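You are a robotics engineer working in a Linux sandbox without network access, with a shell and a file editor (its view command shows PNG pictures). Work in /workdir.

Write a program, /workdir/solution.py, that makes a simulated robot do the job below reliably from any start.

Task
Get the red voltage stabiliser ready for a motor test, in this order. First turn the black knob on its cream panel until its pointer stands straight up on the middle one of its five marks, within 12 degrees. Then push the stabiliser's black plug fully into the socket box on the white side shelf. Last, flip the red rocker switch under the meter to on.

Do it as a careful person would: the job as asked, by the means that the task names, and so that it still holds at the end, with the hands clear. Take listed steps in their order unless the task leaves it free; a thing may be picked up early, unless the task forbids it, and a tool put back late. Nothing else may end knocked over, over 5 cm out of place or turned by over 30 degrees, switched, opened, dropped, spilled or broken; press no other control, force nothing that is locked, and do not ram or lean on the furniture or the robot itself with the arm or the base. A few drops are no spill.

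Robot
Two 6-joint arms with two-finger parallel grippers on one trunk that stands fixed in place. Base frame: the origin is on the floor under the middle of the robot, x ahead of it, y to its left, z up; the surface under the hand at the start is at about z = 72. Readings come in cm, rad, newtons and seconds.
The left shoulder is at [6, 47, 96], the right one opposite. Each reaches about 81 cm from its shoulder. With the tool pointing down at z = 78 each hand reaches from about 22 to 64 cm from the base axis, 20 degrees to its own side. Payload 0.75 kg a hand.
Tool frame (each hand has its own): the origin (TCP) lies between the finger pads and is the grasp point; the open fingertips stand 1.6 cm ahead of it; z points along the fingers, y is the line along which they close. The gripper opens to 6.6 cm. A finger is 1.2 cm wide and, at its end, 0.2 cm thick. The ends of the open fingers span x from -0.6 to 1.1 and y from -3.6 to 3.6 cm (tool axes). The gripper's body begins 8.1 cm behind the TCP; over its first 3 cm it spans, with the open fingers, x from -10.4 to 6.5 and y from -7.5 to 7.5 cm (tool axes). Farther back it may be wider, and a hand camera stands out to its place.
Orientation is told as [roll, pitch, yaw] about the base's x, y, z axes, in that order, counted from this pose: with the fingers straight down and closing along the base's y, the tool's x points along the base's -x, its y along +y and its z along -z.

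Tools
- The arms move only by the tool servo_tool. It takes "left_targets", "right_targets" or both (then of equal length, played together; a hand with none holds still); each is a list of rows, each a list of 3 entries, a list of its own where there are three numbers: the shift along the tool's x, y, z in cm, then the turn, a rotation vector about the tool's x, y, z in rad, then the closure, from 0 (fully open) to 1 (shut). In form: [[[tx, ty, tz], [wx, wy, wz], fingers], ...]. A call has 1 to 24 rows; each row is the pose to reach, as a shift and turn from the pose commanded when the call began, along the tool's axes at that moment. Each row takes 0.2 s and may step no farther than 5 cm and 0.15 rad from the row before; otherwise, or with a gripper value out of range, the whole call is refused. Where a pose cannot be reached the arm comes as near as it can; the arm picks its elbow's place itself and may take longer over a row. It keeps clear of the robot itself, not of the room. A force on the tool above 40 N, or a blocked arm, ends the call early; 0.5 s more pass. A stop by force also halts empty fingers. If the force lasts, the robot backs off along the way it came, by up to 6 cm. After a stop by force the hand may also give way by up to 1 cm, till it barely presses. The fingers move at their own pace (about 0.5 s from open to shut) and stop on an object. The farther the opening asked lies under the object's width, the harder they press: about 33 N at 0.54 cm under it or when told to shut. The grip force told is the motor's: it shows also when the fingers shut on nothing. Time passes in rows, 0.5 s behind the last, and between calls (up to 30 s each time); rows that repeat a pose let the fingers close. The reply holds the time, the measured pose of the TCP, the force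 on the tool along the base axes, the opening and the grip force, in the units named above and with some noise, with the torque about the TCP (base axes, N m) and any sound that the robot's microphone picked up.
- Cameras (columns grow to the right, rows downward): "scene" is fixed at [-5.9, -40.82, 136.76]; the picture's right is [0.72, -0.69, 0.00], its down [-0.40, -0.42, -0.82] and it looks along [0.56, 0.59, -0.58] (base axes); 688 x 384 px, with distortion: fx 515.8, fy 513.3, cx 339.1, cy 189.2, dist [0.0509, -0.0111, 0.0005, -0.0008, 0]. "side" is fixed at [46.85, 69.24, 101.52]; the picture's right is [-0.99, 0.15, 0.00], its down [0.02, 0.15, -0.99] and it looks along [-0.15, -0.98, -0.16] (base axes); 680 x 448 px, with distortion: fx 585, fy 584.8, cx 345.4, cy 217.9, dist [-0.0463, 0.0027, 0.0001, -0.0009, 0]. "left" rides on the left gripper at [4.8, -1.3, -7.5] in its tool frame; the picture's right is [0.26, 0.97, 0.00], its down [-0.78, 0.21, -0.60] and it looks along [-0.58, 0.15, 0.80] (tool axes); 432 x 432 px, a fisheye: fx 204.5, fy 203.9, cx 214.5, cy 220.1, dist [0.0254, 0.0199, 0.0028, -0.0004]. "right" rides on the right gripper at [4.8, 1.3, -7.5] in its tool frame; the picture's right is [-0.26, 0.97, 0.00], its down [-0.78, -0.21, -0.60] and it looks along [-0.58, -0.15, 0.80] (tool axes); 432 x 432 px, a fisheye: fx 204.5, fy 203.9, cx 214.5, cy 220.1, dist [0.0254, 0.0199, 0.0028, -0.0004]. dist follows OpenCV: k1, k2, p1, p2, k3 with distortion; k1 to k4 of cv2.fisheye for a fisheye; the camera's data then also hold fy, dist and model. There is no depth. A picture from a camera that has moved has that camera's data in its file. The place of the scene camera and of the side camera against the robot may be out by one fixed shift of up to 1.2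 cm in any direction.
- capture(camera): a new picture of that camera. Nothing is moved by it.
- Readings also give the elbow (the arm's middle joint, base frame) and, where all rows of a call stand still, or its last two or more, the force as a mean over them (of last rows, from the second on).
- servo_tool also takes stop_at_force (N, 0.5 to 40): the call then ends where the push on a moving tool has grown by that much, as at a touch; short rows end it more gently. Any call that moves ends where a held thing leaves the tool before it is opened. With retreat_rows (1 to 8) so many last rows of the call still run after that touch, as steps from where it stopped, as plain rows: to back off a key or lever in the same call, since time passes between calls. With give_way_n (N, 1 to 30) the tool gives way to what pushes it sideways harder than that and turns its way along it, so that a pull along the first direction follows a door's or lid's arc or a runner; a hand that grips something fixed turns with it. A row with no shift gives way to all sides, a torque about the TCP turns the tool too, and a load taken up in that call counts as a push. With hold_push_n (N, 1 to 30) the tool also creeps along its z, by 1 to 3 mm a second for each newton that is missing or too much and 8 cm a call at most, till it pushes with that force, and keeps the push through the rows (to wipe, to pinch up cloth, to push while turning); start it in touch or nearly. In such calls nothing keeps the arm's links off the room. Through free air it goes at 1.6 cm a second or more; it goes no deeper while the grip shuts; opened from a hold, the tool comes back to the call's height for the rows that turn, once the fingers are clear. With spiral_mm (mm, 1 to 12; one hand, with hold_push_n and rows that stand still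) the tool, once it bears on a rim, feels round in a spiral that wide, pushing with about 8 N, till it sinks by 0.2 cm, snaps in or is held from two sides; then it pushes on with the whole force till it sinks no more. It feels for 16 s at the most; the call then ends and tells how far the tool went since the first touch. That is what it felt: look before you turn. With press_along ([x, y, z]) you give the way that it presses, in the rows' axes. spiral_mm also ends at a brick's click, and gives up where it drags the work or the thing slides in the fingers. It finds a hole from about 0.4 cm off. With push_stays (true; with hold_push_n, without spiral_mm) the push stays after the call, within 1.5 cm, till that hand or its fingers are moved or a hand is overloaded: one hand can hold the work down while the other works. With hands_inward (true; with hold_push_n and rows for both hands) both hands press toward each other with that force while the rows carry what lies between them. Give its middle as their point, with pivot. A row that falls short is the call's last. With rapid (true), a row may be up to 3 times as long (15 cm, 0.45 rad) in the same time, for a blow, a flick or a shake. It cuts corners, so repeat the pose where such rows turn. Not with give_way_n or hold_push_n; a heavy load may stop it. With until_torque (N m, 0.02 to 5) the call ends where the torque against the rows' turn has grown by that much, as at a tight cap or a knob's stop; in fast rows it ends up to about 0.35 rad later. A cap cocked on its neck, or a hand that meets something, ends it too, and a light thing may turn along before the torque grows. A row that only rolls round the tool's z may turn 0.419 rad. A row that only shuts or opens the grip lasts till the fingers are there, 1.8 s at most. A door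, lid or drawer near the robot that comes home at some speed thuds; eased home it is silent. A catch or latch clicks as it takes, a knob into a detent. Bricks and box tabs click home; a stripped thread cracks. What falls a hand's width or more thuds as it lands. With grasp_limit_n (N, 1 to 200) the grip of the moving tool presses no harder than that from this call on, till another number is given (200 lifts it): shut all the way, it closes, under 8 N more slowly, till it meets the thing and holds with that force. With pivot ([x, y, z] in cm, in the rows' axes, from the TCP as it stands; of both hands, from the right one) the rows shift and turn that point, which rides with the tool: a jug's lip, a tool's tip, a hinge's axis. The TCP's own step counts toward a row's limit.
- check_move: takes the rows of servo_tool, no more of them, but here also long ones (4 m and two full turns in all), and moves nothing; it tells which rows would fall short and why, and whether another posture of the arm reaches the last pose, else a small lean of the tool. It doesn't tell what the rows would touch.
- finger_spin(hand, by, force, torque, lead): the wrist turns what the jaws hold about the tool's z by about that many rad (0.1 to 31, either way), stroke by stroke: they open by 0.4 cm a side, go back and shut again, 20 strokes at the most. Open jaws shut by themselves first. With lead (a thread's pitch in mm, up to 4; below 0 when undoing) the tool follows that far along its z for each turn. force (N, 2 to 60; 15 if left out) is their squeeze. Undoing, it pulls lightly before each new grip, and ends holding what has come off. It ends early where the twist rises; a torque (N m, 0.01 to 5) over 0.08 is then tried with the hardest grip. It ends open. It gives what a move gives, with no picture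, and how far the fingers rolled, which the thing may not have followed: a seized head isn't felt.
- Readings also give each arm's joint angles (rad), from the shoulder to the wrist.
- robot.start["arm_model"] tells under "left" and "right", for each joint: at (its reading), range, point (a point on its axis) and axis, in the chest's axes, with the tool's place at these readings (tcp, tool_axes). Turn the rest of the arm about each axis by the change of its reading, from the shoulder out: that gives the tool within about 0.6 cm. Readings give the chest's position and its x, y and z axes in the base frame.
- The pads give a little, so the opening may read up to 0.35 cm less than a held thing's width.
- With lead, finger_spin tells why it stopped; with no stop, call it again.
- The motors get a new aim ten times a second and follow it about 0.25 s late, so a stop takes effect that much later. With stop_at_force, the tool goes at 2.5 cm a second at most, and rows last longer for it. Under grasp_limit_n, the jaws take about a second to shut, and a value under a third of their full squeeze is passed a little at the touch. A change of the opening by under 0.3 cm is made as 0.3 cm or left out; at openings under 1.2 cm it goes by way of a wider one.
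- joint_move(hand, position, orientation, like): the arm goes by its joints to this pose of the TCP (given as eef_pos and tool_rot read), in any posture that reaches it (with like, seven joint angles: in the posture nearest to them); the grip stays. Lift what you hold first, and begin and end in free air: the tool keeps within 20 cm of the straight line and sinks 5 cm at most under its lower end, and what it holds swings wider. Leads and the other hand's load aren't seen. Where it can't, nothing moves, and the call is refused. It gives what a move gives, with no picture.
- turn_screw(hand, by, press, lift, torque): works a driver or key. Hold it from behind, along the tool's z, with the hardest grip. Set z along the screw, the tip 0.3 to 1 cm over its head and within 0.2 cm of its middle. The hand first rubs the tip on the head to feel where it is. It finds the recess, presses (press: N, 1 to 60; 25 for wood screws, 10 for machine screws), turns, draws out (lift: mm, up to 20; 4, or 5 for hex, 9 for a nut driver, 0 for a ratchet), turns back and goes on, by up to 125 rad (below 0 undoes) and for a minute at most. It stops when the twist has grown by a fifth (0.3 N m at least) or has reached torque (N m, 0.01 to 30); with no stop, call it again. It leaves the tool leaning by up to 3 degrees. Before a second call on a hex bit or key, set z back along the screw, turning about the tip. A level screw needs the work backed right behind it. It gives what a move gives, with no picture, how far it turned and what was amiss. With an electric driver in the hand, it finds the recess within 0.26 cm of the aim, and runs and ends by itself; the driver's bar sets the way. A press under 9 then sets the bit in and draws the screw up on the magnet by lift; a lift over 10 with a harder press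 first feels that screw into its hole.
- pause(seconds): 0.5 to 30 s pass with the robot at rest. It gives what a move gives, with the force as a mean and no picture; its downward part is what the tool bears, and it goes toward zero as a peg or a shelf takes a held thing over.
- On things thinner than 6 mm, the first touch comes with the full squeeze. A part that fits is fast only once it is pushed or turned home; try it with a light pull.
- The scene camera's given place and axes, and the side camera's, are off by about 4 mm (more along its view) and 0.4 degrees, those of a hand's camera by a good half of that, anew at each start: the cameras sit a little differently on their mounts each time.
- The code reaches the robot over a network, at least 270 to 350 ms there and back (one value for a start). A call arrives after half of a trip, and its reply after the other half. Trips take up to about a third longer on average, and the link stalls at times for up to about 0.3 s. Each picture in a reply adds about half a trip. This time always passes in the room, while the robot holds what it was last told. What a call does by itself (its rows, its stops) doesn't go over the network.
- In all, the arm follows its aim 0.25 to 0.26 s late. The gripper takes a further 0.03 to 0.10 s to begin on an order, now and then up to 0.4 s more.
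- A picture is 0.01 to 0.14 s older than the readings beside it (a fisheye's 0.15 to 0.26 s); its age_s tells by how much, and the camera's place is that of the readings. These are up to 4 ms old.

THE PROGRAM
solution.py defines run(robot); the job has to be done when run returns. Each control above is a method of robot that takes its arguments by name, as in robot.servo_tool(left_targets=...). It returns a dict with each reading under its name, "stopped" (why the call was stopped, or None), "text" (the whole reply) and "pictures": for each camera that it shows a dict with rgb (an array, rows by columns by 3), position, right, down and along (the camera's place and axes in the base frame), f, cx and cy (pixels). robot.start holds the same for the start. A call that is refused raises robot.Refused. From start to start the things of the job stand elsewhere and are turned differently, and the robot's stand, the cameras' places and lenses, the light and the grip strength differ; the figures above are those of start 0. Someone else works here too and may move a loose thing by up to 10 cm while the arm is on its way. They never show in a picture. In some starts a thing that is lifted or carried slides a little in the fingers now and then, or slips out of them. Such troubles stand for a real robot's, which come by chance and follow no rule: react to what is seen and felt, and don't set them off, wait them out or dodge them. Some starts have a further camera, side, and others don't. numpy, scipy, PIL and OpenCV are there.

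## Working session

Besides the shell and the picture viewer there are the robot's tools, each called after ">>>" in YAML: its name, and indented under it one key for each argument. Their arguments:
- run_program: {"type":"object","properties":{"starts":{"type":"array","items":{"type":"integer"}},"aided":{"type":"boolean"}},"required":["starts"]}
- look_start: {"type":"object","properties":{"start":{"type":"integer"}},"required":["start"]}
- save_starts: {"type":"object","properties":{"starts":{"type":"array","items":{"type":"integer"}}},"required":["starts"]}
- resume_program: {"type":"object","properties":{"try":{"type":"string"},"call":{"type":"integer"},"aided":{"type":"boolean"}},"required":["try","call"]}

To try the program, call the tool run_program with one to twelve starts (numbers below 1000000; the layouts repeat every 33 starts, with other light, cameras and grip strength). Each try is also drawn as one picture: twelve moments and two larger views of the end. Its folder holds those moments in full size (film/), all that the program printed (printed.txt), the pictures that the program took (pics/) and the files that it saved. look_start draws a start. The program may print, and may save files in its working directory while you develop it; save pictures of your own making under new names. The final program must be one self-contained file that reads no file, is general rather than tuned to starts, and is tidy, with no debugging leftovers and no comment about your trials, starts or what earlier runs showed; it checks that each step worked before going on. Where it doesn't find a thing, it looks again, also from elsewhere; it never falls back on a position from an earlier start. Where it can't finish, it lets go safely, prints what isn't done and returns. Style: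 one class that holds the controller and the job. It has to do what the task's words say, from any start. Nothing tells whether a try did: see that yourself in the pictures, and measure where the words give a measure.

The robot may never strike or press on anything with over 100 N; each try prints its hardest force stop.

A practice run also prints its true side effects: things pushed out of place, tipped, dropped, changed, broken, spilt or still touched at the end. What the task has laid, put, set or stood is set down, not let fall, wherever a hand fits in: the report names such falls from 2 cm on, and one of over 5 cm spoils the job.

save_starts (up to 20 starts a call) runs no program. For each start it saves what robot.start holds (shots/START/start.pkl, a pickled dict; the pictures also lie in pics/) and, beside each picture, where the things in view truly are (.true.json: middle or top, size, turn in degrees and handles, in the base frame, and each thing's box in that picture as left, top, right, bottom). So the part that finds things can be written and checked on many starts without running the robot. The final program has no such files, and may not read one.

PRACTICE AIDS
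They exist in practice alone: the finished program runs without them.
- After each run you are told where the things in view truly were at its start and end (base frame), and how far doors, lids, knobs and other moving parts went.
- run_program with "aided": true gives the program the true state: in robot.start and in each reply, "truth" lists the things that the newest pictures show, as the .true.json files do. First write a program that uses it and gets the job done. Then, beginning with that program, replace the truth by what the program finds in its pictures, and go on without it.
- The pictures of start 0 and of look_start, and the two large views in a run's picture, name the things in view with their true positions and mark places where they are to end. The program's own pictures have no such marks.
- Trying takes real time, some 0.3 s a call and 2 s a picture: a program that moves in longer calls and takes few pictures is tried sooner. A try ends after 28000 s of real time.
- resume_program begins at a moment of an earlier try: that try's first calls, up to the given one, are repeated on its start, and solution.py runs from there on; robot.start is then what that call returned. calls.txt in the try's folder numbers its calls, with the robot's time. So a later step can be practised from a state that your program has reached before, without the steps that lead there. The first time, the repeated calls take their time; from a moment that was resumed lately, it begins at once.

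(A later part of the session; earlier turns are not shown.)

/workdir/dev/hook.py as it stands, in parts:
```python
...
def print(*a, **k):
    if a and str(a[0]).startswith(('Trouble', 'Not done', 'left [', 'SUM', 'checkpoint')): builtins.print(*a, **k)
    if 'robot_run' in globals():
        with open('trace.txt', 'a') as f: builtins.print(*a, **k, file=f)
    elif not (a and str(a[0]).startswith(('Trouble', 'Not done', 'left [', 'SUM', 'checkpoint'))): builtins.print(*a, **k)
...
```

```bash
cd /workdir && ls && cmp solution.py dev/final_051.py && echo same && wc solution.py && cat src/70_plug.py
```

```text
dev
pics
runs
shots
solution.py
src
start0
same
 1639 10564 80766 solution.py

    # ------------------------------------------------------------------------ taking the plug

    def socket_ways(self, grip, least=0.4):
        """The ways to put the plug in with this grip: merit, first posture, turn in the socket."""
        ways = []
        for turn in (0, np.pi):
            seat = self.socket @ pose(UP * SEATED, UP * turn) @ grip
            ways.append(self.plan(self.left, [lifted(seat, 4), seat, backed(seat, 3)], 1, least) + (turn,))
        return ways

    def socket_grips(self):
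        """The grips with which the plug can be put in, each with its ways to do that."""
        grips = [plug_grip(side, tilt * DEG) for side in (1, -1) for tilt in (35, 31, 39, 43)]
        return [(grip, ways) for grip in grips for ways in [self.socket_ways(grip)] if best_of(ways)[0] > -1]

    def take_plan(self, arm, plug, grip, opening):
        """The way to take the plug with this grip, or with one a little higher if that has no room.

        The hand comes along its fingers or else from above. Gives the merit, the first posture and the grip.
        """
        solids = [(self.panel, *CASE)] + [(self.socket, *box) for box in FURNITURE]
        floor, rise = np.clip(plug[2, 3] - BENCH, 0, 3), max(CARRY_HEIGHT - plug[2, 3], 1.5)
        for higher in (0, 0.3, 0.55) if opening > 4 else (0,):
            tool, options = plug @ lifted(grip, higher), []
            for cost, first in ((0, backed(tool, 5)), (0.3, lifted(tool, 5))):
                fingers = np.vstack([apply(blend(tool, first, part), finger_edges(opening)) for part in (0, 0.2, 0.4)])
                if min(box_distance(fingers, *solid).min() for solid in solids) > 0.15:
                    merit, q = self.plan(arm, [first, tool, lifted(tool, rise)], floor)
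                    options.append((merit - higher - cost, q, lifted(grip, higher)))
            if options:
                return best_of(options)
        return -np.inf, None, grip

    def pick_plan(self, plug, grips, turns=(0,)):
        """The best of these grips for taking the plug to the socket: merit, first posture, grip.

        The hand may come askew by one of these turns; the shutting fingers then turn the plug.
        """
        options = [(-np.inf, None, None)]
        for (grip, ways), turn in itertools.product(grips, turns):
            merit, q, grip = self.take_plan(self.left, plug, pose(turn=UP * turn * DEG) @ grip, WIDE)
            if q is not None:
                worth = handiest(self.left, q, grip, ways)[0]
                options.append((min(merit, worth) + 0.2 * (merit + worth) - 0.04 * abs(turn), q, grip))
        return best_of(options)

    def take_plug(self, arm, plug, q, grip, opening=WIDE):
        """From the posture q, close in on the plug, looking at it on the way; then grip and lift it."""
        away = forward(arm, q)[:3, 3] - apply(plug, grip[:3, 3])
        for part in (0.46, 0):
            plug, fit = self.see_plug(self.look(arm), plug)
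            if fit < 0.48:
                raise RuntimeError("the plug isn't where it was")
            if not part:
                self.set_fingers(arm, opening)
            self.settle(arm, pose(part * away) @ plug @ grip, 0.25)
        self.set_fingers(arm, SHUT)
        if abs(self.opening(arm) - (3.3 if opening > 4 else 0.9)) > 0.5:
            self.let_go(arm, opening)
            raise RuntimeError("the fingers missed the plug")
        arm.holding, self.grip = self.opening(arm), inv(plug) @ self.tool(arm)
        self.lift_plug(arm)

    def lift_plug(self, arm):
        rise = CARRY_HEIGHT - self.held(arm)[2, 3]
        if rise > 0.5:
            self.glide(arm, lifted(self.tool(arm), rise), free=False)

    def carry(self, arm, q):
        """Take what the hand holds to a posture, straight if the arm can do that."""
        path = follow(arm, self.joints(arm), line(self.tool(arm), forward(arm, q), 1.5, 0.08), 0.03)
        if path is None or np.abs(path[-1] - q).max() > 0.1 or self.clearance(arm, path, floor=0).min() < 0.5:
            return self.travel(arm, q)
        return self.drive(arm, path)

    def stands(self, plug, grips):
        """Poses on the bench from which these grips can take the plug, however its cord turns it.

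        Gives the best ones, each with its worth: less near the edge, over which the cord may pull it.
        """
        turns, stands = np.arange(-80, 81, 20), []
        middle = np.clip(apply(inv(self.panel), plug[:3, 3]), (-8, PIN_END, 10), (0, PIN_END, 21))
        for x, z in itertools.product((-2.5, 0, 2.5, 5), (-3, 0, 3)):
            place = apply(self.panel, middle + (x, 0, z))
            poses = [pose(place, UP * (bearing(plug[:3, 0]) + turn * DEG)) for turn in turns]
            merits = np.clip([self.pick_plan(T, grips)[0] for T in poses], 0, 1)
            cost = 0.25 * gap(plug, poses[0])[0] + max(apply(inv(self.socket), place)[0] - BENCH_EDGE + 8, 0)
            for turn, T in zip(turns[2:-2], poses[2:-2]):
                likely = np.exp(-((turns - 0.7 * turn) / 35) ** 2) + 0.05
                stands.append((10 * np.average(merits, weights=likely) - cost - 0.02 * abs(turn), T))
        return sorted(stands, key=lambda stand: -stand[0])[:24]

    def stand_plan(self, arm, start, grip, stands):
        """The best way from the posture `start` to set the plug on one of these stands: merit, posture, stand."""
        ways = []
        for worth, stand in stands:
            merit, q = self.plan(arm, [lifted(stand @ grip, 2.5), stand @ grip, backed(stand @ grip, 4)], 2)
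            ways.append((min(merit, 1) + worth, q, stand))
        return handiest(arm, start, grip, ways)

    def stand_plug(self, arm, stands):
        """Set the plug down on the bench, leaning if it has turned too far in the fingers."""
        self.lift_plug(arm)
        for lean in (0, 20, -20, 40, -40):
            tip = pose(-UP * PIN_END, (lean * DEG, 0, 0)) @ pose(UP * PIN_END)
            _, q, stand = self.stand_plan(arm, self.joints(arm), self.grip, [(worth, T @ tip) for worth, T in stands])
            if q is not None and self.carry(arm, q):
                self.glide(arm, stand @ self.grip, free=False)
                self.plug = stand
                self.bear(arm, 0)
                self.let_go(arm)
                return
        raise RuntimeError("there is no place to set the plug down")

    def restand_plan(self, plug, stands):
        """The best way to take the plug for setting it down again: arm, first posture, grip, opening."""
        holds = [(0.02 * tilt + 0.1 * opening, plug_grip(side, tilt * DEG), opening)
                 for side in (1, -1) for tilt in (35, 25, 12) for opening in (WIDE, 4.8)]
        holds += [(-2 - 0.02 * abs(roll), sleeve_grip(side, tilt * DEG, roll * DEG), 2.4)
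                  for side, tilt in ((1, 40), (1, 25), (1, 10), (-1, 10), (-1, 25)) for roll in (0, 15, -15, 30, -30)]
        options = [(-np.inf,)]
        for arm, (worth, grip, opening) in itertools.product(self.arms, holds):
            merit, q, grip = self.take_plan(arm, plug, grip, opening)
            if q is not None:
                merit = min(merit, 1) + worth + self.stand_plan(arm, q, grip, stands)[0]
                options.append((merit, arm, q, grip, opening))
        if np.isinf(best_of(options)[0]):
            raise RuntimeError("the plug is out of reach")
        return best_of(options)[1:]

    def restand_plug(self, plug, grips):
        """Move a plug that can't be taken for the socket as it stands."""
        self.restands += 1
        self.park(self.left)
        stands = self.stands(plug, grips)
        arm, q, grip, opening = self.restand_plan(plug, stands)
        if not arm.calibrated:
            self.study_panel(arm)
        if not self.approach(arm, q):
            raise RuntimeError("there is no way to the plug")
        self.take_plug(arm, plug, q, grip, opening)
        self.stand_plug(arm, stands)

    # ------------------------------------------------------------------------ plugging in

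    def see_held(self, arm, view):
        """Measure how the plug sits in the fingers, where it may have slid."""
        tool, held = view.place @ inv(arm.mount), inv(self.grip)
        guess = tool @ facing(held[:3, 3] * (1, 0, 1), held[:3, 2] * (1, 0, 1), held[:3, 0] * (0, 1, 0))
        plug, fit = self.fit(view, plug_shape, guess, (0.06, 0.3, 0.3, 0.12, 0.03, 0.03), 15)
        if fit < 0.75:
            wider = self.fit(view, plug_shape, guess, (0.06, 0.8, 0.8, 0.4, 0.03, 0.03), 30)
            plug, fit = max((plug, fit + 0.04), wider, key=lambda found: found[1])
        if fit < 0.45:
            raise RuntimeError("the plug can't be made out in the fingers")
        self.grip = inv(plug) @ tool
        hide_plug(view, plug)

    def align_plug(self, arm, turn):
        """Hold the pins straight over the holes; gives the socket's pose as the hand sees it."""
        socket = self.socket @ pose(turn=UP * turn)
        for height in (PIN_END + 1.5, PIN_END + 0.8, PIN_END + 0.8, PIN_END + 0.8):
            self.settle(arm, lifted(socket, height) @ self.grip, 0.2, inv(self.grip)[:3, 3])
            view = self.look(arm)
            self.see_held(arm, view)
            seen = self.see_socket(arm, view)
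            socket = pose((self.socket if seen is None else seen)[:3, 3], self.socket[:3, :3]) @ pose(turn=UP * turn)
            far, askew = gap(self.held(arm), lifted(socket, PIN_END + 0.8))
            if far < 0.4 and askew < 3 * DEG:
                break
        return socket

    def clear_face(self, arm, socket, nearer, rise):
        """Draw the plug off toward the bench and bring it back low: that lays the cord beside the holes."""
        for aside in (-7, -5):
            poses = [pose(self.socket[:3, :3] @ (x, y, PIN_END + height)) @ socket @ self.grip
                     for x, y, height in ((0, 0, rise), (aside, nearer, rise), (aside, nearer, 0.6), (0, 0, 0.6))]
            if self.plan(arm, [self.tool(arm)] + poses, 1, 0)[1] is not None:
                self.glide(arm, *poses[:3], step=1.5)
                self.glide(arm, poses[3])
                return

    def push_plug(self, arm, socket):
        """Lower the plug and push it home; if it gives way without a snap, wiggle it to find the holes."""
        inward, middle = bearing(arm.shoulder - socket[:3, 3]), inv(self.grip)[:3, 3]

        def over(height, aside=0.1, way=0.0):
            return pose((aside * np.cos(inward + way), aside * np.sin(inward + way), height)) @ socket @ self.grip

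        for height, within in ((PIN_END, 0.25), (SEATED + 0.5, 0.13)):
            self.settle(arm, over(height), within, middle)
        for force in range(0, 28, 3):
            x, y, z = apply(inv(socket) @ self.tool(arm), middle)
            if not self.latched and z > SEATED - 0.35 and np.hypot(x, y) < 0.5:
                self.bear(arm, force, over(SEATED - 0.3))
        for aside, way in [(0.1, 0)] + [(0.35, way * DEG) for way in range(0, 360, 60)]:
            if not self.latched:
                self.glide(arm, over(SEATED - 0.2, aside, way), free=False)
        if self.latched:
            self.bear(arm, 3)

    def insert_plug(self, arm):
        """Carry the plug over and push it home; after a miss, lift it, aim again and clear the way."""
        self.see_held(arm, self.look(arm))
        if apply(self.grip, FINGERTIP)[2] > 0.75:
            raise RuntimeError("the plug has slid too far in the fingers")
        _, q, turn = handiest(arm, self.joints(arm), self.grip, self.socket_ways(self.grip, 0))
        if q is None or not self.carry(arm, q):
            raise RuntimeError("there is no way to the socket with this grip")
        for detour in (None, (4, 1.5), (0, 1.5), (0, 14), (4, 1.5)):
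            socket = self.align_plug(arm, turn)
            if detour:
                self.clear_face(arm, socket, *detour)
            self.push_plug(arm, socket)
            if not self.latched:
                self.glide(arm, lifted(self.tool(arm), 2.5), free=False, step=0.4)
            if self.latched:
                return
        raise RuntimeError("the plug doesn't go home")

    def plug_shows(self, arm, seat):
        """Whether the plug is seen in its seat, from where the hand is or else from other sides."""
        target = seat[:3, 3]
        for turn in (None, 20, -20, 0):
            if turn is None or self.view_from(arm, target, bearing(target - arm.shoulder), (turn,), (50, 60), (7, 10)):
                if self.fit(self.look(arm), plug_shape, seat, [0.3] * 3 + [0.03] * 3, 15)[1] > 0.5:
                    return True
        return False

    def plug_in(self):
        """Put the plug in with the hand on the socket's side, or first stand it where that hand can."""
        arm, views = self.left, self.room_views()
        if not arm.calibrated or not self.sighted("panel"):
            self.study_panel(arm)
        if self.sighted("socket") < 2:
            self.study_socket(arm)
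        grips = self.socket_grips()
        self.find_plug(arm, views)
        merit, q, grip = self.pick_plan(self.plug, grips, (0, 9, -9))
        if merit < -0.9 - self.restands or not self.approach(arm, q):
            self.restand_plug(self.plug, grips)
        else:
            self.take_plug(arm, self.plug, q, grip)
            self.insert_plug(arm)
            self.plug = self.held(arm)
            self.let_go(arm, arm.holding + 1.3)
            self.latched = self.latched and self.plug_shows(arm, self.plug)
```

```bash
cd /workdir && ls src && cat src/90_run.py && grep -n "def bear" -A42 solution.py && grep -n "def let_go" -A32 solution.py && grep -n "latched" solution.py && cat dev/build.sh
```

```text
00_head.py
10_vision.py
20_shapes.py
30_arm.py
40_control.py
50_look.py
60_knob.py
65_find.py
70_plug.py
80_switch.py
90_run.py

    # ------------------------------------------------------------------------ the job

    def steps_left(self):
        steps = [(self.knob_set, self.set_knob, "the knob isn't set"),
                 (self.latched, self.plug_in, "the plug isn't in"),
                 (self.powered, self.switch_on, "the switch isn't on")]
        return [(step, text) for done, step, text in steps if not done]

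    def clear_hands(self):
        """Set down what a hand holds, and take both arms out of the way."""
        for arm in self.arms:
            if arm.holding and not self.latched:
                self.stand_plug(arm, self.stands(self.plug, self.socket_grips()))
            if arm.closure:
                self.let_go(arm)
        for arm in self.arms:
            self.park(arm)

    def attempt(self, step, *arguments):
        """Run a step; tells whether it went through."""
        try:
            step(*arguments)
        except (RuntimeError, self.robot.Refused) as trouble:
            print("Trouble:", trouble)
            self.troubles += 1
            return False
        return True

    def do(self):
        """Do the first step that is still open, and start it afresh if something goes wrong."""
        for arm in self.arms:
            self.fit_mount(arm)
        smooth = self.attempt(self.survey)
        for _ in range(16):
            if not self.steps_left() or self.troubles >= PATIENCE:
                break
            smooth = (self.attempt(self.clear_hands) and (smooth or self.attempt(self.survey))
                      and self.attempt(self.steps_left()[0][0]))
        if not self.attempt(self.clear_hands):
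            for arm in self.arms:
                self.attempt(self.let_go, arm)
                self.attempt(self.park, arm)
        for _, text in self.steps_left():
            print("Not done:", text)


def run(robot):
    Job(robot).do()
750:def bearing(v):
751-    return np.arctan2(v[1], v[0])
752-
753-
754-class Job:
755-    """Controls the two arms and does the job with them.
756-
757-    Joint angles and tool poses in here are the true ones: the readings plus the joint offsets
758-    that the hand cameras have shown. A step that can't be finished raises RuntimeError.
759-    """
760-
761-    def __init__(self, robot):
762-        self.robot, self.now = robot, robot.start
763-        self.left, self.right = self.arms = [describe_arm(robot.start, hand) for hand in HANDS]
764-        self.panel = self.socket = self.plug = self.grip = None
765-        self.sightings, self.false_sockets, self.heard = [], [], []
766-        self.knob_set = self.latched = self.powered = False
767-        self.restands = self.troubles = 0
768-
769-    # ------------------------------------------------------------------------ moving
770-
771-    def joints(self, arm, reading=None):
772-        reading = tool_reading(self.now, arm.hand) if reading is None else reading
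773-        return polished(arm, np.delete(self.now[arm.hand + "_joint angles"], 2) * arm.sign, reading) + arm.offset
774-
775-    def tool(self, arm):
776-        return forward(arm, self.joints(arm))
777-
778-    def opening(self, arm):
779-        return self.now[arm.hand + "_opening"]
780-
781-    def held(self, arm):
782-        """The pose of the plug in this hand."""
783-        return self.tool(arm) @ inv(self.grip)
784-
785-    def take_reply(self, arm, reply, aim):
786-        """Keep track of the command, the sounds and the load; tells whether the move ran to its end.
787-
788-        The plug snaps as it goes home and pops if it comes out again.
789-        """
790-        self.now = reply
791-        arm.aim = tool_reading(reply, arm.hand) if reply["stopped"] else aim
792-        for sound in re.findall(r"\w+", " ".join(re.findall(r"(?m)^heard(.*)", reply["text"]))):
--
866:    def bear(self, arm, force, goal=None):
867-        """Press down with this force, where the tool is or toward a pose close by; with 0 the arm stops straining.
868-
869-        The soft joints are each led by as much as makes the push a straight one.
870-        """
871-        q = self.joints(arm) if goal is None else polished(arm, self.joints(arm), goal)
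872-        self.drive(arm, [q - point_slopes(arm, q, (0, 0, 0)) @ UP * force / STIFFNESS], free=False)
873-
874-    def set_fingers(self, arm, opening):
875-        closure = 1 - opening / WIDE
876-        if closure != arm.closure:
877-            arm.closure = closure
878-            self.send(arm, [arm.aim] * 4)
879-
880-    def let_go(self, arm, opening=WIDE):
881-        """Open the fingers this far, draw them back or else up, and open them wide."""
882-        tool, arm.holding = self.tool(arm), 0
883-        self.set_fingers(arm, opening)
884-        for goal in (backed(tool, 4), lifted(backed(tool, 2.5), 2), backed(tool, 2), lifted(tool, 2)):
885-            path = follow(arm, self.joints(arm), line(tool, goal))
886-            if path is not None and self.drive(arm, path):
887-                break
888-        self.set_fingers(arm, WIDE)
889-
890-    def clearance(self, arm, path, reaching=False, floor=LOOSE_HEIGHT):
891-        """The free room round the arm at each posture.
892-
893-        With `reaching`, the fingers and what they hold don't count. Up to `floor` over the bench
894-        there may be loose things.
895-        """
896-        centres, radii = balls(arm, path, arm.holding or WIDE * (1 - arm.closure))
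897-        boxes = [(np.eye(4), (-20, -58, 78), (17.6, 58, 84))]
898-        if self.panel is not None:
899-            boxes += [(self.panel, *CASE), (self.panel, KNOB - (1.9, 1.9, 0), KNOB + (1.9, 1.9, 2.4))]
900-        if self.socket is not None:
901-            boxes += [(self.socket, (-4.7, -4.7, -9), (4.7, 4.7, 0)), (self.socket, *PIPE)]
902-        room = np.min([box_distance(centres, *box) for box in boxes], 0)
903-        other = self.right if arm is self.left else self.left
904-        others, other_radii = balls(other, self.joints(other), WIDE)
905-        apart = np.linalg.norm(centres[:, :, None] - others[0], axis=-1) - other_radii - 2
906-        room = np.min([room, apart.min(-1), centres[..., 2] - BENCH - floor], 0) - radii
907-        return room[:, 13 * reaching:].min(1)
908-
880:    def let_go(self, arm, opening=WIDE):
881-        """Open the fingers this far, draw them back or else up, and open them wide."""
882-        tool, arm.holding = self.tool(arm), 0
883-        self.set_fingers(arm, opening)
884-        for goal in (backed(tool, 4), lifted(backed(tool, 2.5), 2), backed(tool, 2), lifted(tool, 2)):
885-            path = follow(arm, self.joints(arm), line(tool, goal))
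886-            if path is not None and self.drive(arm, path):
887-                break
888-        self.set_fingers(arm, WIDE)
889-
890-    def clearance(self, arm, path, reaching=False, floor=LOOSE_HEIGHT):
891-        """The free room round the arm at each posture.
892-
893-        With `reaching`, the fingers and what they hold don't count. Up to `floor` over the bench
894-        there may be loose things.
895-        """
896-        centres, radii = balls(arm, path, arm.holding or WIDE * (1 - arm.closure))
897-        boxes = [(np.eye(4), (-20, -58, 78), (17.6, 58, 84))]
898-        if self.panel is not None:
899-            boxes += [(self.panel, *CASE), (self.panel, KNOB - (1.9, 1.9, 0), KNOB + (1.9, 1.9, 2.4))]
900-        if self.socket is not None:
901-            boxes += [(self.socket, (-4.7, -4.7, -9), (4.7, 4.7, 0)), (self.socket, *PIPE)]
902-        room = np.min([box_distance(centres, *box) for box in boxes], 0)
903-        other = self.right if arm is self.left else self.left
904-        others, other_radii = balls(other, self.joints(other), WIDE)
905-        apart = np.linalg.norm(centres[:, :, None] - others[0], axis=-1) - other_radii - 2
906-        room = np.min([room, apart.min(-1), centres[..., 2] - BENCH - floor], 0) - radii
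907-        return room[:, 13 * reaching:].min(1)
908-
909-    def route(self, arm, goal):
910-        """A path of joint angles to `goal` that keeps its margin, or half of it, or nearly what its ends have."""
911-        def raised_from(q, back, up):
912-            path = follow(arm, q, line(forward(arm, q), lifted(backed(forward(arm, q), back), up), 2), 0.03)
766:        self.knob_set = self.latched = self.powered = False
794:            self.latched = {"snap": True, "pop": False}.get(sound, self.latched)
1493:            if not self.latched and z > SEATED - 0.35 and np.hypot(x, y) < 0.5:
1496:            if not self.latched:
1498:        if self.latched:
1514:            if not self.latched:
1516:            if self.latched:
1546:            self.latched = self.latched and self.plug_shows(arm, self.plug)
1596:                 (self.latched, self.plug_in, "the plug isn't in"),
1603:            if arm.holding and not self.latched:
#!/bin/bash
cd /workdir; if [ -n "$1" ]; then cat src/*.py dev/hook.py dev/$1.py > solution.py; else cat src/*.py > solution.py; fi; python -c "import solution"; rm -rf __pycache__
```

```bash
cd /workdir && ls runs | tail -12 && sed -n 60,85p runs/053_start506801/calls.txt | cut -c1-260; cat dev/tr.py; cat dev/k1.py
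```

```text
053_start272602
053_start405336
053_start506801
053_start510542
053_start59391
053_start705068
053_start842379
053_start977485
054_start506801
055_start506801
056_start506801
057_start506801
60 153.4 s capture
61 156.4 s servo_tool
62 158.1 s servo_tool
63 159.7 s servo_tool
64 161.2 s servo_tool
65 162.7 s servo_tool
66 164.2 s servo_tool
67 165.7 s servo_tool
68 167.3 s servo_tool
69 168.8 s servo_tool
70 170.2 s servo_tool
71 171.8 s servo_tool
72 173.2 s servo_tool
73 176.1 s servo_tool
74 178.6 s servo_tool
75 180.5 s servo_tool
76 185.2 s servo_tool
77 185.7 s capture
78 186.2 s capture
79 194.1 s servo_tool
80 194.5 s capture
81 218.4 s servo_tool
82 218.8 s capture
83 226.9 s servo_tool
84 234.7 s capture
85 235.4 s capture
exec(open('dev/lib.py').read())
L=loadlog(sys.argv[1]); C=[l for l in L if 'call' in l]; a0=int(sys.argv[2]); a1=int(sys.argv[3]) if len(sys.argv)>3 else 999
for k,l in enumerate(C):
    if not a0<=k<=a1: continue
    r=l['rep']; p=[t for t in r.get('truth') or [] if t['name']=='stabiliser plug']; ps=' plug %s y%.0f t%.0f'%(p[0]['centre'],p[0]['yaw'],p[0]['tilt']) if p else ''
    if l['call']=='capture': print(k,'  cap',l['kw']['camera'],ps); continue
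    h='left' if 'left_targets' in l['kw'] or l['kw'].get('hand')=='left' else 'right'; T=tool_reading(r,h)
    print(k,h[0],len(l['kw'].get(h+'_targets',[])),'t%.0f'%r['clock'],T[:3,3].round(1),'az%.0f tilt%.0f'%(bearing(T[:3,2])/DEG,np.arccos(-T[2,2])/DEG),'op',r[h+'_opening'],'F',r[h+'_contact_force'],{a:b for a,b in l['kw'].items() if 'targets' not in a and a!='press_along'} or '',[x for x in r['text'].split('\n') if 'heard' in x] or '',(r['stopped'] or '')[:70])
exec(open('dev/lib.py').read())
rows=[]
for d in sorted(glob.glob('runs/0[345]*/log.pkl')):
    run=d.split('/')[1]
    if run<'037': continue
    C=[l for l in pickle.load(open(d,'rb')) if 'call' in l]
    ks=[k for k,l in enumerate(C) if 'snap' in l['rep'].get('text','')]
    if not ks: continue
    k=ks[-1]
    o=[i for i in range(k,len(C)) if C[i]['rep'].get('left_opening',0)>4]
    if not o: continue
    a,b=C[o[0]-1]['rep'],C[o[0]]['rep']
    if 'left_ft_torque' not in a: continue
    dt=np.subtract(a['left_ft_torque'],b['left_ft_torque']); df=np.subtract(a['left_contact_force'],b['left_contact_force'])
    rows.append((np.linalg.norm(dt),run,dt,df,np.subtract(b['left_eef_pos'],a['left_eef_pos']),'pop' if any('pop' in c['rep'].get('text','') for c in C[k:]) else ''))
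rows.sort(key=lambda r:-r[0]); print(len(rows),np.percentile([r[0] for r in rows],[25,50,75,90]))
for r in rows[:10]+[r for r in rows[10:] if r[-1]]: print('%.2f'%r[0],*r[1:])
```

```bash
cd /workdir && python dev/tr.py 054_start506801 58 78; ls dev; cat dev/hook.py; cat dev/w6.py; sed -n 785,866p solution.py
```

```text
58 l 4 t152 [54. 10. 79.] az-48 tilt40 op 3.28 F [1.2, -1.6, 4.8]   
59   cap left 
60 l 4 t156 [53.9 10.2 78.3] az-48 tilt41 op 3.28 F [3.5, -0.1, 3.8]   
61   cap left 
62 l 4 t160 [53.8 10.3 77.2] az-48 tilt41 op 3.28 F [-5.1, 2.5, 6.0]   
63 l 4 t161 [53.8 10.3 76.3] az-48 tilt41 op 3.28 F [-11.0, 6.7, 9.8]   
64 l 3 t163 [54.  10.2 76.5] az-48 tilt41 op 3.28 F [-7.4, 2.7, 1.8]   
65 l 3 t164 [53.9 10.1 76.5] az-48 tilt41 op 3.28 F [4.3, -4.5, -2.5]   
66 l 3 t166 [53.9 10.1 76.5] az-48 tilt41 op 3.28 F [5.2, -3.7, -3.6]   
67 l 3 t167 [54.  10.1 76.5] az-48 tilt42 op 3.28 F [4.1, -2.3, -3.6]   
68 l 3 t169 [53.7 10.3 76.3] az-48 tilt41 op 3.28 F [8.2, -4.7, -4.3]   
69 l 3 t170 [53.9 10.1 76. ] az-48 tilt41 op 3.28 F [-10.0, 5.7, 11.9]   
70 l 3 t172 [53.9 10.1 75.9] az-48 tilt41 op 3.28 F [-6.0, 3.3, 10.8]   
71 l 3 t173 [53.9 10.2 75.9] az-48 tilt41 op 3.28 F [-2.3, 0.3, 9.8]   
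72 l 3 t175 [54.  10.2 75.8] az-48 tilt41 op 3.28 F [-1.8, -0.9, 9.9]  ['heard: snap'] 
73 l 3 t176 [54.  10.1 75.8] az-48 tilt41 op 3.28 F [-2.3, 0.5, 4.9]   
74 l 4 t179 [54.  10.1 75.8] az-48 tilt41 op 4.59 F [0.1, -0.6, 0.2]   
75 l 8 t181 [52.2 11.9 79.1] az-48 tilt42 op 4.59 F [13.2, -8.4, -12.1]   
76 l 4 t183 [52.2 12.  79.1] az-48 tilt41 op 6.58 F [9.8, -6.5, -11.9]   
77   cap left 
78 l 19 t189 [ 26.4  38.1 104. ] az-34 tilt14 op 6.58 F [10.9, -5.4, 5.1]   
a10.py
a11.py
a12.py
a13.py
a14.py
a15.py
a16.py
a17.py
a18.py
a2.py
a3.py
a4.py
a5.py
a6.py
a7.py
a8.py
a9.py
b1.py
b2.py
b3.py
base.py
bench.pkl
blob_030_start131_78.txt
blob_037_start215_105.txt
blob_039_start303_75.txt
blob_043_start479_70.txt
blob_043_start479_77.txt
build.sh
c1.py
c10.py
c11.py
c12.py
c13.py
c2.py
c3.py
c4.py
c5.py
c6.py
c7.py
c8.py
c9.py
calib.py
cam.py
core0.py
e1.py
e10.py
e11.py
e2.py
e3.py
e4.py
e5.py
e6.py
e7.py
e8.py
e9.py
ed.py
f1.py
f2.py
f3.pkl
f3.py
f4.py
f5.py
final_051.py
g1.py
g10.py
g11.py
g2.py
g3.py
g4.py
g5.py
g6.py
g7.py
g8.npy
g8.py
g9.py
h1.py
h2.py
h3.py
h4.py
h5.py
h6.py
h7.py
h8.py
held.pkl
hook.py
i1.py
i10.py
i2.py
i3.py
i4.py
i5.py
i6.py
i7.py
i8.py
i9.py
j1.py
j2.py
j3.py
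k1.npz
k1.py
k2.pkl
k2.py
k3.pkl
k3.py
k4.npy
k4.py
kin.py
lib.py
m.png
m2.png
mont.py
n1.py
p1.py
p2.py
p3.py
p4.py
pan.pkl
plot.py
r1.py
r2.py
replay.py
resume.sh
s1.py
s2.py
s3.py
s4.py
s5.py
src_030
src_037
src_039
src_043
src_049
summ.py
t1.py
t2.py
t3.py
tr.py
w.py
w2.py
w3.py
w4.py
w4a.py
w5.py
w6.py
x1.py
x2.py
x3.py
x4.py
x5.py
x6.py
xb.sh


# ---- development hooks (never part of the final program)
import pickle, time
np.set_printoptions(precision=2, suppress=True, linewidth=170)
import builtins
def print(*a, **k):
    if a and str(a[0]).startswith(('Trouble', 'Not done', 'left [', 'SUM', 'checkpoint')): builtins.print(*a, **k)
    if 'robot_run' in globals():
        with open('trace.txt', 'a') as f: builtins.print(*a, **k, file=f)
    elif not (a and str(a[0]).startswith(('Trouble', 'Not done', 'left [', 'SUM', 'checkpoint'))): builtins.print(*a, **k)
class Tap:
    def __init__(self, robot):
        globals()['robot_run'] = 1; self._r = robot; self.start = robot.start; self.Refused = robot.Refused; self.log = []; self.truth = {}
        self._note('start', {}, robot.start)
    def _note(self, name, kw, rep):
        for t in rep.get('truth') or []: self.truth[t['name']] = t
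        self.log.append(dict(call=name, kw=kw, rep=dict(rep)))
    def __getattr__(self, name):
        def call(**kw):
            rep = getattr(self._r, name)(**kw); self._note(name, kw, rep)
            if rep.get('stopped'): print('   [call %d %s stopped: %s]' % (len([l for l in self.log if 'call' in l]) - 1, name, rep['stopped']))
            return rep
        return call
def true_frames(T):
    v=T['voltage stabiliser']; a=v['yaw']*DEG; n=np.array([-np.sin(a),np.cos(a),0])
    panel=facing(np.r_[v['centre'][:2],72]+14.55*n,n,np.cross(UP,n))
    socket=pose(np.r_[T['socket']['centre'][:2],73.4],UP*T['socket']['yaw']*DEG)
    p=T['stabiliser plug']; plug=pose(np.r_[p['centre'][:2],p['centre'][2]+.85],UP*p['yaw']*DEG)@pose((0,1.0,0))
    return panel,socket,plug
def watch(job, tap):
    fit0 = job.fit
    def fit(view, shape, guess, spread, radius):
        T, q = fit0(view, shape, guess, spread, radius)
        k = max(i for i, l in enumerate(tap.log) if l.get('call') in ('capture', 'start'))
        d = twist(guess, T)
        tap.log.append(dict(fit=shape.__name__, pic=k, hand=getattr(getattr(view, 'arm', None), 'hand', None), place=view.place.copy(), guess=guess, spread=spread, radius=radius, T=T, q=q, free=np.packbits(view.free > 0)))
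        print('   fit#%d %s q=%.2f moved %s %s' % (len(tap.log) - 1, shape.__name__[:-6], q, d[:3], (d[3:] / DEG).round(1)))
        return T, q
    job.fit = fit
    def traced(name):
        f = getattr(job, name)
        def g(*a, **k):
            print('>', name, *[x.hand if hasattr(x, 'hand') else round(x, 2) for x in a if hasattr(x, 'hand') or isinstance(x, float)], 'call', len([l for l in tap.log if 'call' in l]) - 1)
            return f(*a, **k)
        setattr(job, name, g)
    for name in TRACE:
        if hasattr(job, name): traced(name)
TRACE = 'turn_knob set_knob plug_in switch_on survey find_plug confirm_plug take_plug restand_plug stand_plug push_plug clear_face press_rocker'.split()
def finish(job, tap):
    tap.log.append(dict(end=1, offset=[a.offset for a in job.arms], mount=[a.mount for a in job.arms], panel=job.panel, socket=job.socket))
    print('offsets', *[(a.offset / DEG).round(1) for a in job.arms])
    pickle.dump(tap.log, open('log.pkl', 'wb'))
def checkpoint(job, tap, name, **extra):
    import copy
    state={k:v for k,v in job.__dict__.items() if k!='robot' and not callable(v)}; state['now']={k:v for k,v in job.now.items() if k not in('pictures','truth')}
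    call=len([l for l in tap.log if 'call' in l])-1
    tap.log.append(dict(checkpoint=name,at=call,state=pickle.dumps((state,extra,tap.truth,[k for k in tap.start['pictures']]))))
    print('checkpoint',name,'call',call)
def restore(robot,blob):
    import base64,zlib
    state,extra,truth,cams=pickle.loads(zlib.decompress(base64.b64decode(blob))); tap=Tap(robot); tap.truth=truth; tap.start=dict(robot.start,pictures={k:None for k in cams})
    j=Job.__new__(Job); j.__dict__.update(state); j.robot=tap; watch(j,tap); return j,tap,extra
def rel(j,tap):
    P,S,G=true_frames(tap.truth); S=S if (S[:3,0]@j.socket[:3,0])>0 else S@pose(turn=UP*np.pi)
    d=inv(S)@G; return 'true plug in socket %s yaw %.1f tilt %d'%(d[:3,3],bearing(d[:3,0])/DEG,tap.truth['stabiliser plug']['tilt'])
PATIENCE=3
PATIENCE=7
def run(robot):
    tap=Tap(robot); j=Job(tap); watch(j,tap); rng=np.random.default_rng(int(abs(robot.start['left_eef_pos'][0])*100)); done=set()
    def shift_panel(d):
        D=pose(j.panel[:3,:3]@d); print('SUM panel shifted',d); S=[]
        for arm,read,name,seen in j.sightings:
            cam=forward(arm,read+arm.offset)@arm.mount
            S.append((arm,read,name,inv(cam)@D@cam@seen if name=='panel' else seen))
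        j.sightings=S; j.panel=D@j.panel
    which=rng.choice(['turn_knob','press_rocker']); f0=getattr(j,which); p0=j.find_plug
    def f(*a):
        if 'p' not in done: done.add('p'); print('SUM at',which); shift_panel(np.array([rng.choice([-8,-5,-2.5,2.5,5,8]),0,rng.uniform(0,3)]))
        return f0(*a)
    def p(*a):
        p0(*a)
        if 'g' not in done:
            done.add('g'); t=rng.uniform(-1.5,1.5); d=j.panel[:3,:3]@(np.array([np.sin(t),0,np.cos(t)])*rng.choice([2,4,8])); j.plug=pose(d)@j.plug; print('SUM plug shifted',d)
    setattr(j,which,f); j.find_plug=p
    try: j.do()
    finally:
        finish(j,tap); t=open('trace.txt').read()
        print('SUM',{k:t.count('> '+k) for k in 'turn_knob find_plug confirm_plug restand_plug take_plug push_plug press_rocker'.split()})
    def take_reply(self, arm, reply, aim):
        """Keep track of the command, the sounds and the load; tells whether the move ran to its end.

        The plug snaps as it goes home and pops if it comes out again.
        """
        self.now = reply
        arm.aim = tool_reading(reply, arm.hand) if reply["stopped"] else aim
        for sound in re.findall(r"\w+", " ".join(re.findall(r"(?m)^heard(.*)", reply["text"]))):
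            self.heard.append(sound)
            self.latched = {"snap": True, "pop": False}.get(sound, self.latched)
        if arm.holding and self.opening(arm) < arm.holding - 0.5:
            arm.holding, self.plug = 0, self.held(arm)
            raise RuntimeError("the plug has slipped out of the fingers")
        return not reply["stopped"]

    def send(self, arm, poses):
        """Command these poses, one a row; tells whether all of them were played."""
        steps, self.heard = [], []
        for A, B in zip([arm.aim] + poses, poses):
            steps += line(A, B, 4.8, 0.145)
        for first in range(0, len(steps), 24):
            part = steps[first:first + 24]
            rows = [twist(arm.aim, T).reshape(2, 3).tolist() + [arm.closure] for T in part]
            if not self.take_reply(arm, self.robot.servo_tool(**{arm.hand + "_targets": rows}), part[-1]):
                return False
            if "out of reach" in self.now["text"]:
                # Where the command has ended is unknown, so set it anew.
                arm.aim = tool_reading(self.now, arm.hand)
                self.swing(arm, self.joints(arm))
                return False
        return True

    def swing(self, arm, q):
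        """Go by the joints to a posture close by."""
        command = q - arm.offset + arm.lag.mean(0)
        T = forward(arm, command)
        try:
            reply = self.robot.joint_move(
                hand=arm.hand, position=T[:3, 3].tolist(), like=np.insert(command * arm.sign, 2, 0).tolist(),
                orientation=Rotation.from_matrix(T[:3, :3] @ TOOL_DOWN).as_euler("xyz").tolist())
        except self.robot.Refused:
            return False
        return self.take_reply(arm, reply, T)

    def drive(self, arm, path, free=True):
        """Play a path of joint angles, with each joint led by the lag that its friction causes.

        In free air, what is left of the way at the end corrects the lags.
        """
        turned, way, commands = self.joints(arm), np.zeros(6), []
        for q in path:
            way = np.where(np.abs(q - turned) > 0.0015, np.sign(q - turned), way)
            turned = np.where((q - turned) * way > 0, q, turned)
            load, lag = max(arm.links[0] * np.sin(q[1] + arm.crook) + 18, 5) / 37, arm.lag.copy()
            lag[0, 1] *= load
            commands.append(q - arm.offset + lag.mean(0) + way * (lag[1] - lag[0]) / 2)
        played = self.send(arm, list(chain(arm, commands + commands[-1:] * 2)[0]))
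        if played and free and load > 0.6 and not self.heard:
            short = (path[-1] - self.joints(arm)) * (0.6, 0.8, 0.6, 0.15, 0.25, 0.15)
            arm.lag = np.clip(arm.lag + short * [way < 0, way > 0], LAG - 0.02, LAG + 0.02)
        return played

    def glide(self, arm, *goals, free=True, step=0.7):
        """Move the tool along straight lines, by this far a row."""
        poses = [T for A, B in zip((self.tool(arm),) + goals, goals) for T in line(A, B, step)]
        path = follow(arm, self.joints(arm), poses)
        if path is None:
            raise RuntimeError(f"the {arm.hand} arm can't follow a straight line")
        return self.drive(arm, path, free)

    def settle(self, arm, goal, within=0.2, point=(0, 0, 0), tries=5):
        """Go straight to a pose and correct with the big joints until a point of the tool is there."""
        self.glide(arm, goal)
        for _ in range(tries):
            q = self.joints(arm)
            miss = apply(goal, point) - apply(forward(arm, q), point)
            if np.linalg.norm(miss) < within or self.heard:
                return
            q[:3] += np.linalg.solve(point_slopes(arm, q, point)[:3].T, miss)
            self.drive(arm, [q])

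    def bear(self, arm, force, goal=None):
```

```bash
cd /workdir && cat runs/057_start506801/printed.txt | head -40; ls runs/057_start506801; cat dev/resume.sh; grep -n "STIFFNESS\|^SEATED\|^PIN_END\|^LAG" solution.py | head
```

```text
2.9 [53.93, 10.16, 76.04] [-0.8, -0.9, 1.4] [0.08, -0.35, 0.18] 3.28 32.8 ['heard: pop']
3.2 [53.94, 10.12, 76.07] [-1.3, -0.4, 1.1] [0.12, -0.32, 0.07] 3.36 9.1 []
3.5 [53.95, 10.22, 76.01] [-5.0, 1.2, 2.4] [-0.04, -0.27, 0.15] 3.98 32.2 []
3.8 [53.97, 10.2, 76.05] [0.7, -0.9, 0.2] [0.1, -0.4, 0.18] 3.98 13.7 []
4.2 [53.9, 10.2, 76.0] [-3.5, 1.4, 0.9] [0.0, -0.24, 0.22] 4.2 0.5 []
4.59 [53.84, 10.19, 75.99] [-0.9, -1.3, -0.4] [0.08, -0.35, 0.16] 4.59 0.0 []
calls.txt
film
film.png
printed.txt
solution.py
#!/bin/bash
# resume.sh run checkpoint script
cd /workdir; cat src/*.py dev/hook.py dev/$3.py > solution.py
python - $1 $2 <<'PY'
import sys,pickle,base64,zlib
L=pickle.load(open(f'runs/{sys.argv[1]}/log.pkl','rb')); l=[l for l in L if l.get('checkpoint')==sys.argv[2]][int(0)]
open('solution.py','a').write('\nBLOB=%r\n'%base64.b64encode(zlib.compress(l['state']))); print('call',l['at'])
PY
566:LAG = np.array([[-3, -33, -7, -5, -8, -3], [3, 10, 10, 3, 3, 5]]) / 1000
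567:STIFFNESS = np.array([50, 240, 350, 20, 80, 20]) * 100  # N cm per rad
872:        self.drive(arm, [q - point_slopes(arm, q, (0, 0, 0)) @ UP * force / STIFFNESS], free=False)
```

```bash
cd /workdir && cat > solution.py <<'E'
def show(tag, r):
    print(tag, r['clock'], r['left_eef_pos'], r['left_tool_rot'], r['left_contact_force'], r['left_ft_torque'], r['left_opening'], r['left_grasp_force'], [x for x in r['text'].split('\n') if 'heard' in x], r.get('stopped'))
def run(robot):
    show('start', robot.start)
    c = 1 - 4.59 / 6.6
    show('open', robot.servo_tool(left_targets=[[[0, 0, 0], [0, 0, 0], c]] * 4))
    show('back', robot.servo_tool(left_targets=[[[0, 0, -0.7 * k], [0, 0, 0], c] for k in range(1, 9)]))
E
```

```text
(no output)
```

>>> resume_program:
  try: "053_start506801"
  call: 71

```text
start 506801: the program ran to its end; ended at 176 s after 2 calls; force stops 0; side effects: none; picture: runs/058_start506801/film.png
truly, at the start (base frame, cm): boost knob middle [40.5, -16.1, 79.6], turned to 0.0 degrees (shut 0.0, open 160.0); stabiliser plug middle [32.9, -13.5, 73.8], turned 9.0 degrees; socket middle [53.7, 9.9, 72.5], turned 45.0 degrees; stabiliser switch middle [48.4, -7.6, 75.6], turned to -12.0 degrees (shut -12.0, open 12.0); voltage stabiliser middle [55.1, -22.8, 80.6], turned 50.0 degrees; purple slot pick middle [40.9, -26.6, 73.0], turned 140.0 degrees; stabiliser cord middle [48.9, -8.6, 74.8]; wooden tool handle middle [44.7, -32.6, 73.3], turned 146.0 degrees; bearing cup middle [38.4, -34.5, 72.8], turned 45.0 degrees; insulation film square middle [21.7, -35.9, 72.0], its own corners [[23.1, -36.8, 72.0], [22.7, -34.5, 72.0], [20.3, -34.9, 72.0], [20.7, -37.2, 72.0]], 100% lying open; insulation film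 square middle [23.8, -39.1, 72.0], its own corners [[24.0, -40.8, 72.0], [25.5, -39.0, 72.0], [23.7, -37.5, 72.0], [22.2, -39.2, 72.0]], 100% lying open; capacitor with a cream lead middle [52.2, -37.6, 73.5], turned 146.0 degrees; insulation film square middle [19.2, -38.4, 72.0], its own corners [[20.2, -39.7, 72.0], [20.5, -37.4, 72.0], [18.1, -37.1, 72.0], [17.8, -39.4, 72.0]], 100% lying open; insulation film square middle [21.3, -41.7, 72.0], its own corners [[20.9, -43.3, 72.0], [22.9, -42.1, 72.0], [21.6, -40.0, 72.0], [19.7, -41.2, 72.0]], 100% lying open; small motor rotor middle [41.4, -47.9, 74.0], turned 107.0 degrees; insulation film square middle [16.6, -40.9, 72.0], its own corners [[17.2, -42.5, 72.0], [18.2, -40.4, 72.0], [16.0, -39.4, 72.0], [15.0, -41.5, 72.0]], 100% lying open
truly, at the end (base frame, cm): boost knob middle [40.5, -16.1, 79.6], turned to 80.0 degrees (shut 0.0, open 160.0); stabiliser plug middle [54.4, 9.2, 73.9], turned 44.0 degrees; socket middle [53.7, 9.9, 72.5], turned 45.0 degrees; stabiliser switch middle [48.4, -7.6, 75.6], turned to -12.0 degrees (shut -12.0, open 12.0); stabiliser cord middle [61.3, -0.4, 70.9]; insulation film square middle [23.8, -39.1, 72.0], its own corners [[24.0, -40.8, 72.0], [25.5, -39.0, 72.0], [23.7, -37.5, 72.0], [22.2, -39.2, 72.0]], 100% lying open; insulation film square middle [21.7, -35.9, 72.0], its own corners [[23.1, -36.8, 72.0], [22.7, -34.5, 72.0], [20.3, -34.9, 72.0], [20.7, -37.2, 72.0]], 100% lying open; insulation film square middle [21.3, -41.7, 72.0], its own corners [[20.9, -43.3, 72.0], [22.9, -42.1, 72.0], [21.6, -40.0, 72.0], [19.7, -41.2, 72.0]], 100% lying open; insulation film square middle [19.2, -38.4, 72.0], its own corners [[20.2, -39.7, 72.0], [20.5, -37.4, 72.0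], [18.1, -37.1, 72.0], [17.8, -39.4, 72.0]], 100% lying open; bearing cup middle [38.4, -34.5, 72.8], turned 45.0 degrees; insulation film square middle [18.7, -44.2, 72.0], its own corners [[17.9, -45.7, 72.0], [20.2, -45.1, 72.0], [19.5, -42.7, 72.0], [17.3, -43.3, 72.0]], 100% lying open; insulation film square middle [16.6, -40.9, 72.0], its own corners [[17.2, -42.5, 72.0], [18.2, -40.4, 72.0], [16.0, -39.4, 72.0], [15.0, -41.5, 72.0]], 100% lying open; small motor rotor middle [41.4, -47.9, 74.0], turned 107.0 degrees; wooden tool handle middle [44.7, -32.6, 73.3], turned 146.0 degrees; purple slot pick middle [40.9, -26.6, 73.0], turned 140.0 degrees; voltage stabiliser middle [55.1, -22.8, 80.6], turned 50.0 degrees
truly, parts that move: boost knob turns from 0 (shut) to 160 (open) degrees: 0 at the start, 0 to 80.9 on the way, 80 at the end; stabiliser switch turns from -12 (shut) to 12 (open) degrees: -12 at the start, -12 to -12 on the way, -12 at the end
start 171.8 [53.89, 10.21, 76.0] [-0.04, -0.708, -0.789] [7.1, -5.2, 8.4] [-0.27, 0.03, -0.25] 3.28 33.0 ['heard: snap'] None
open 173.6 [53.51, 10.3, 75.37] [-0.04, -0.694, -0.801] [3.3, -3.0, 13.5] [0.39, -0.75, 0.27] 4.56 0.1 [] None
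back 176.1 [49.79, 13.77, 75.49] [-0.072, -0.614, -0.78] [10.6, -6.9, -13.2] [0.07, -0.34, 0.26] 4.59 0.1 [] None
```

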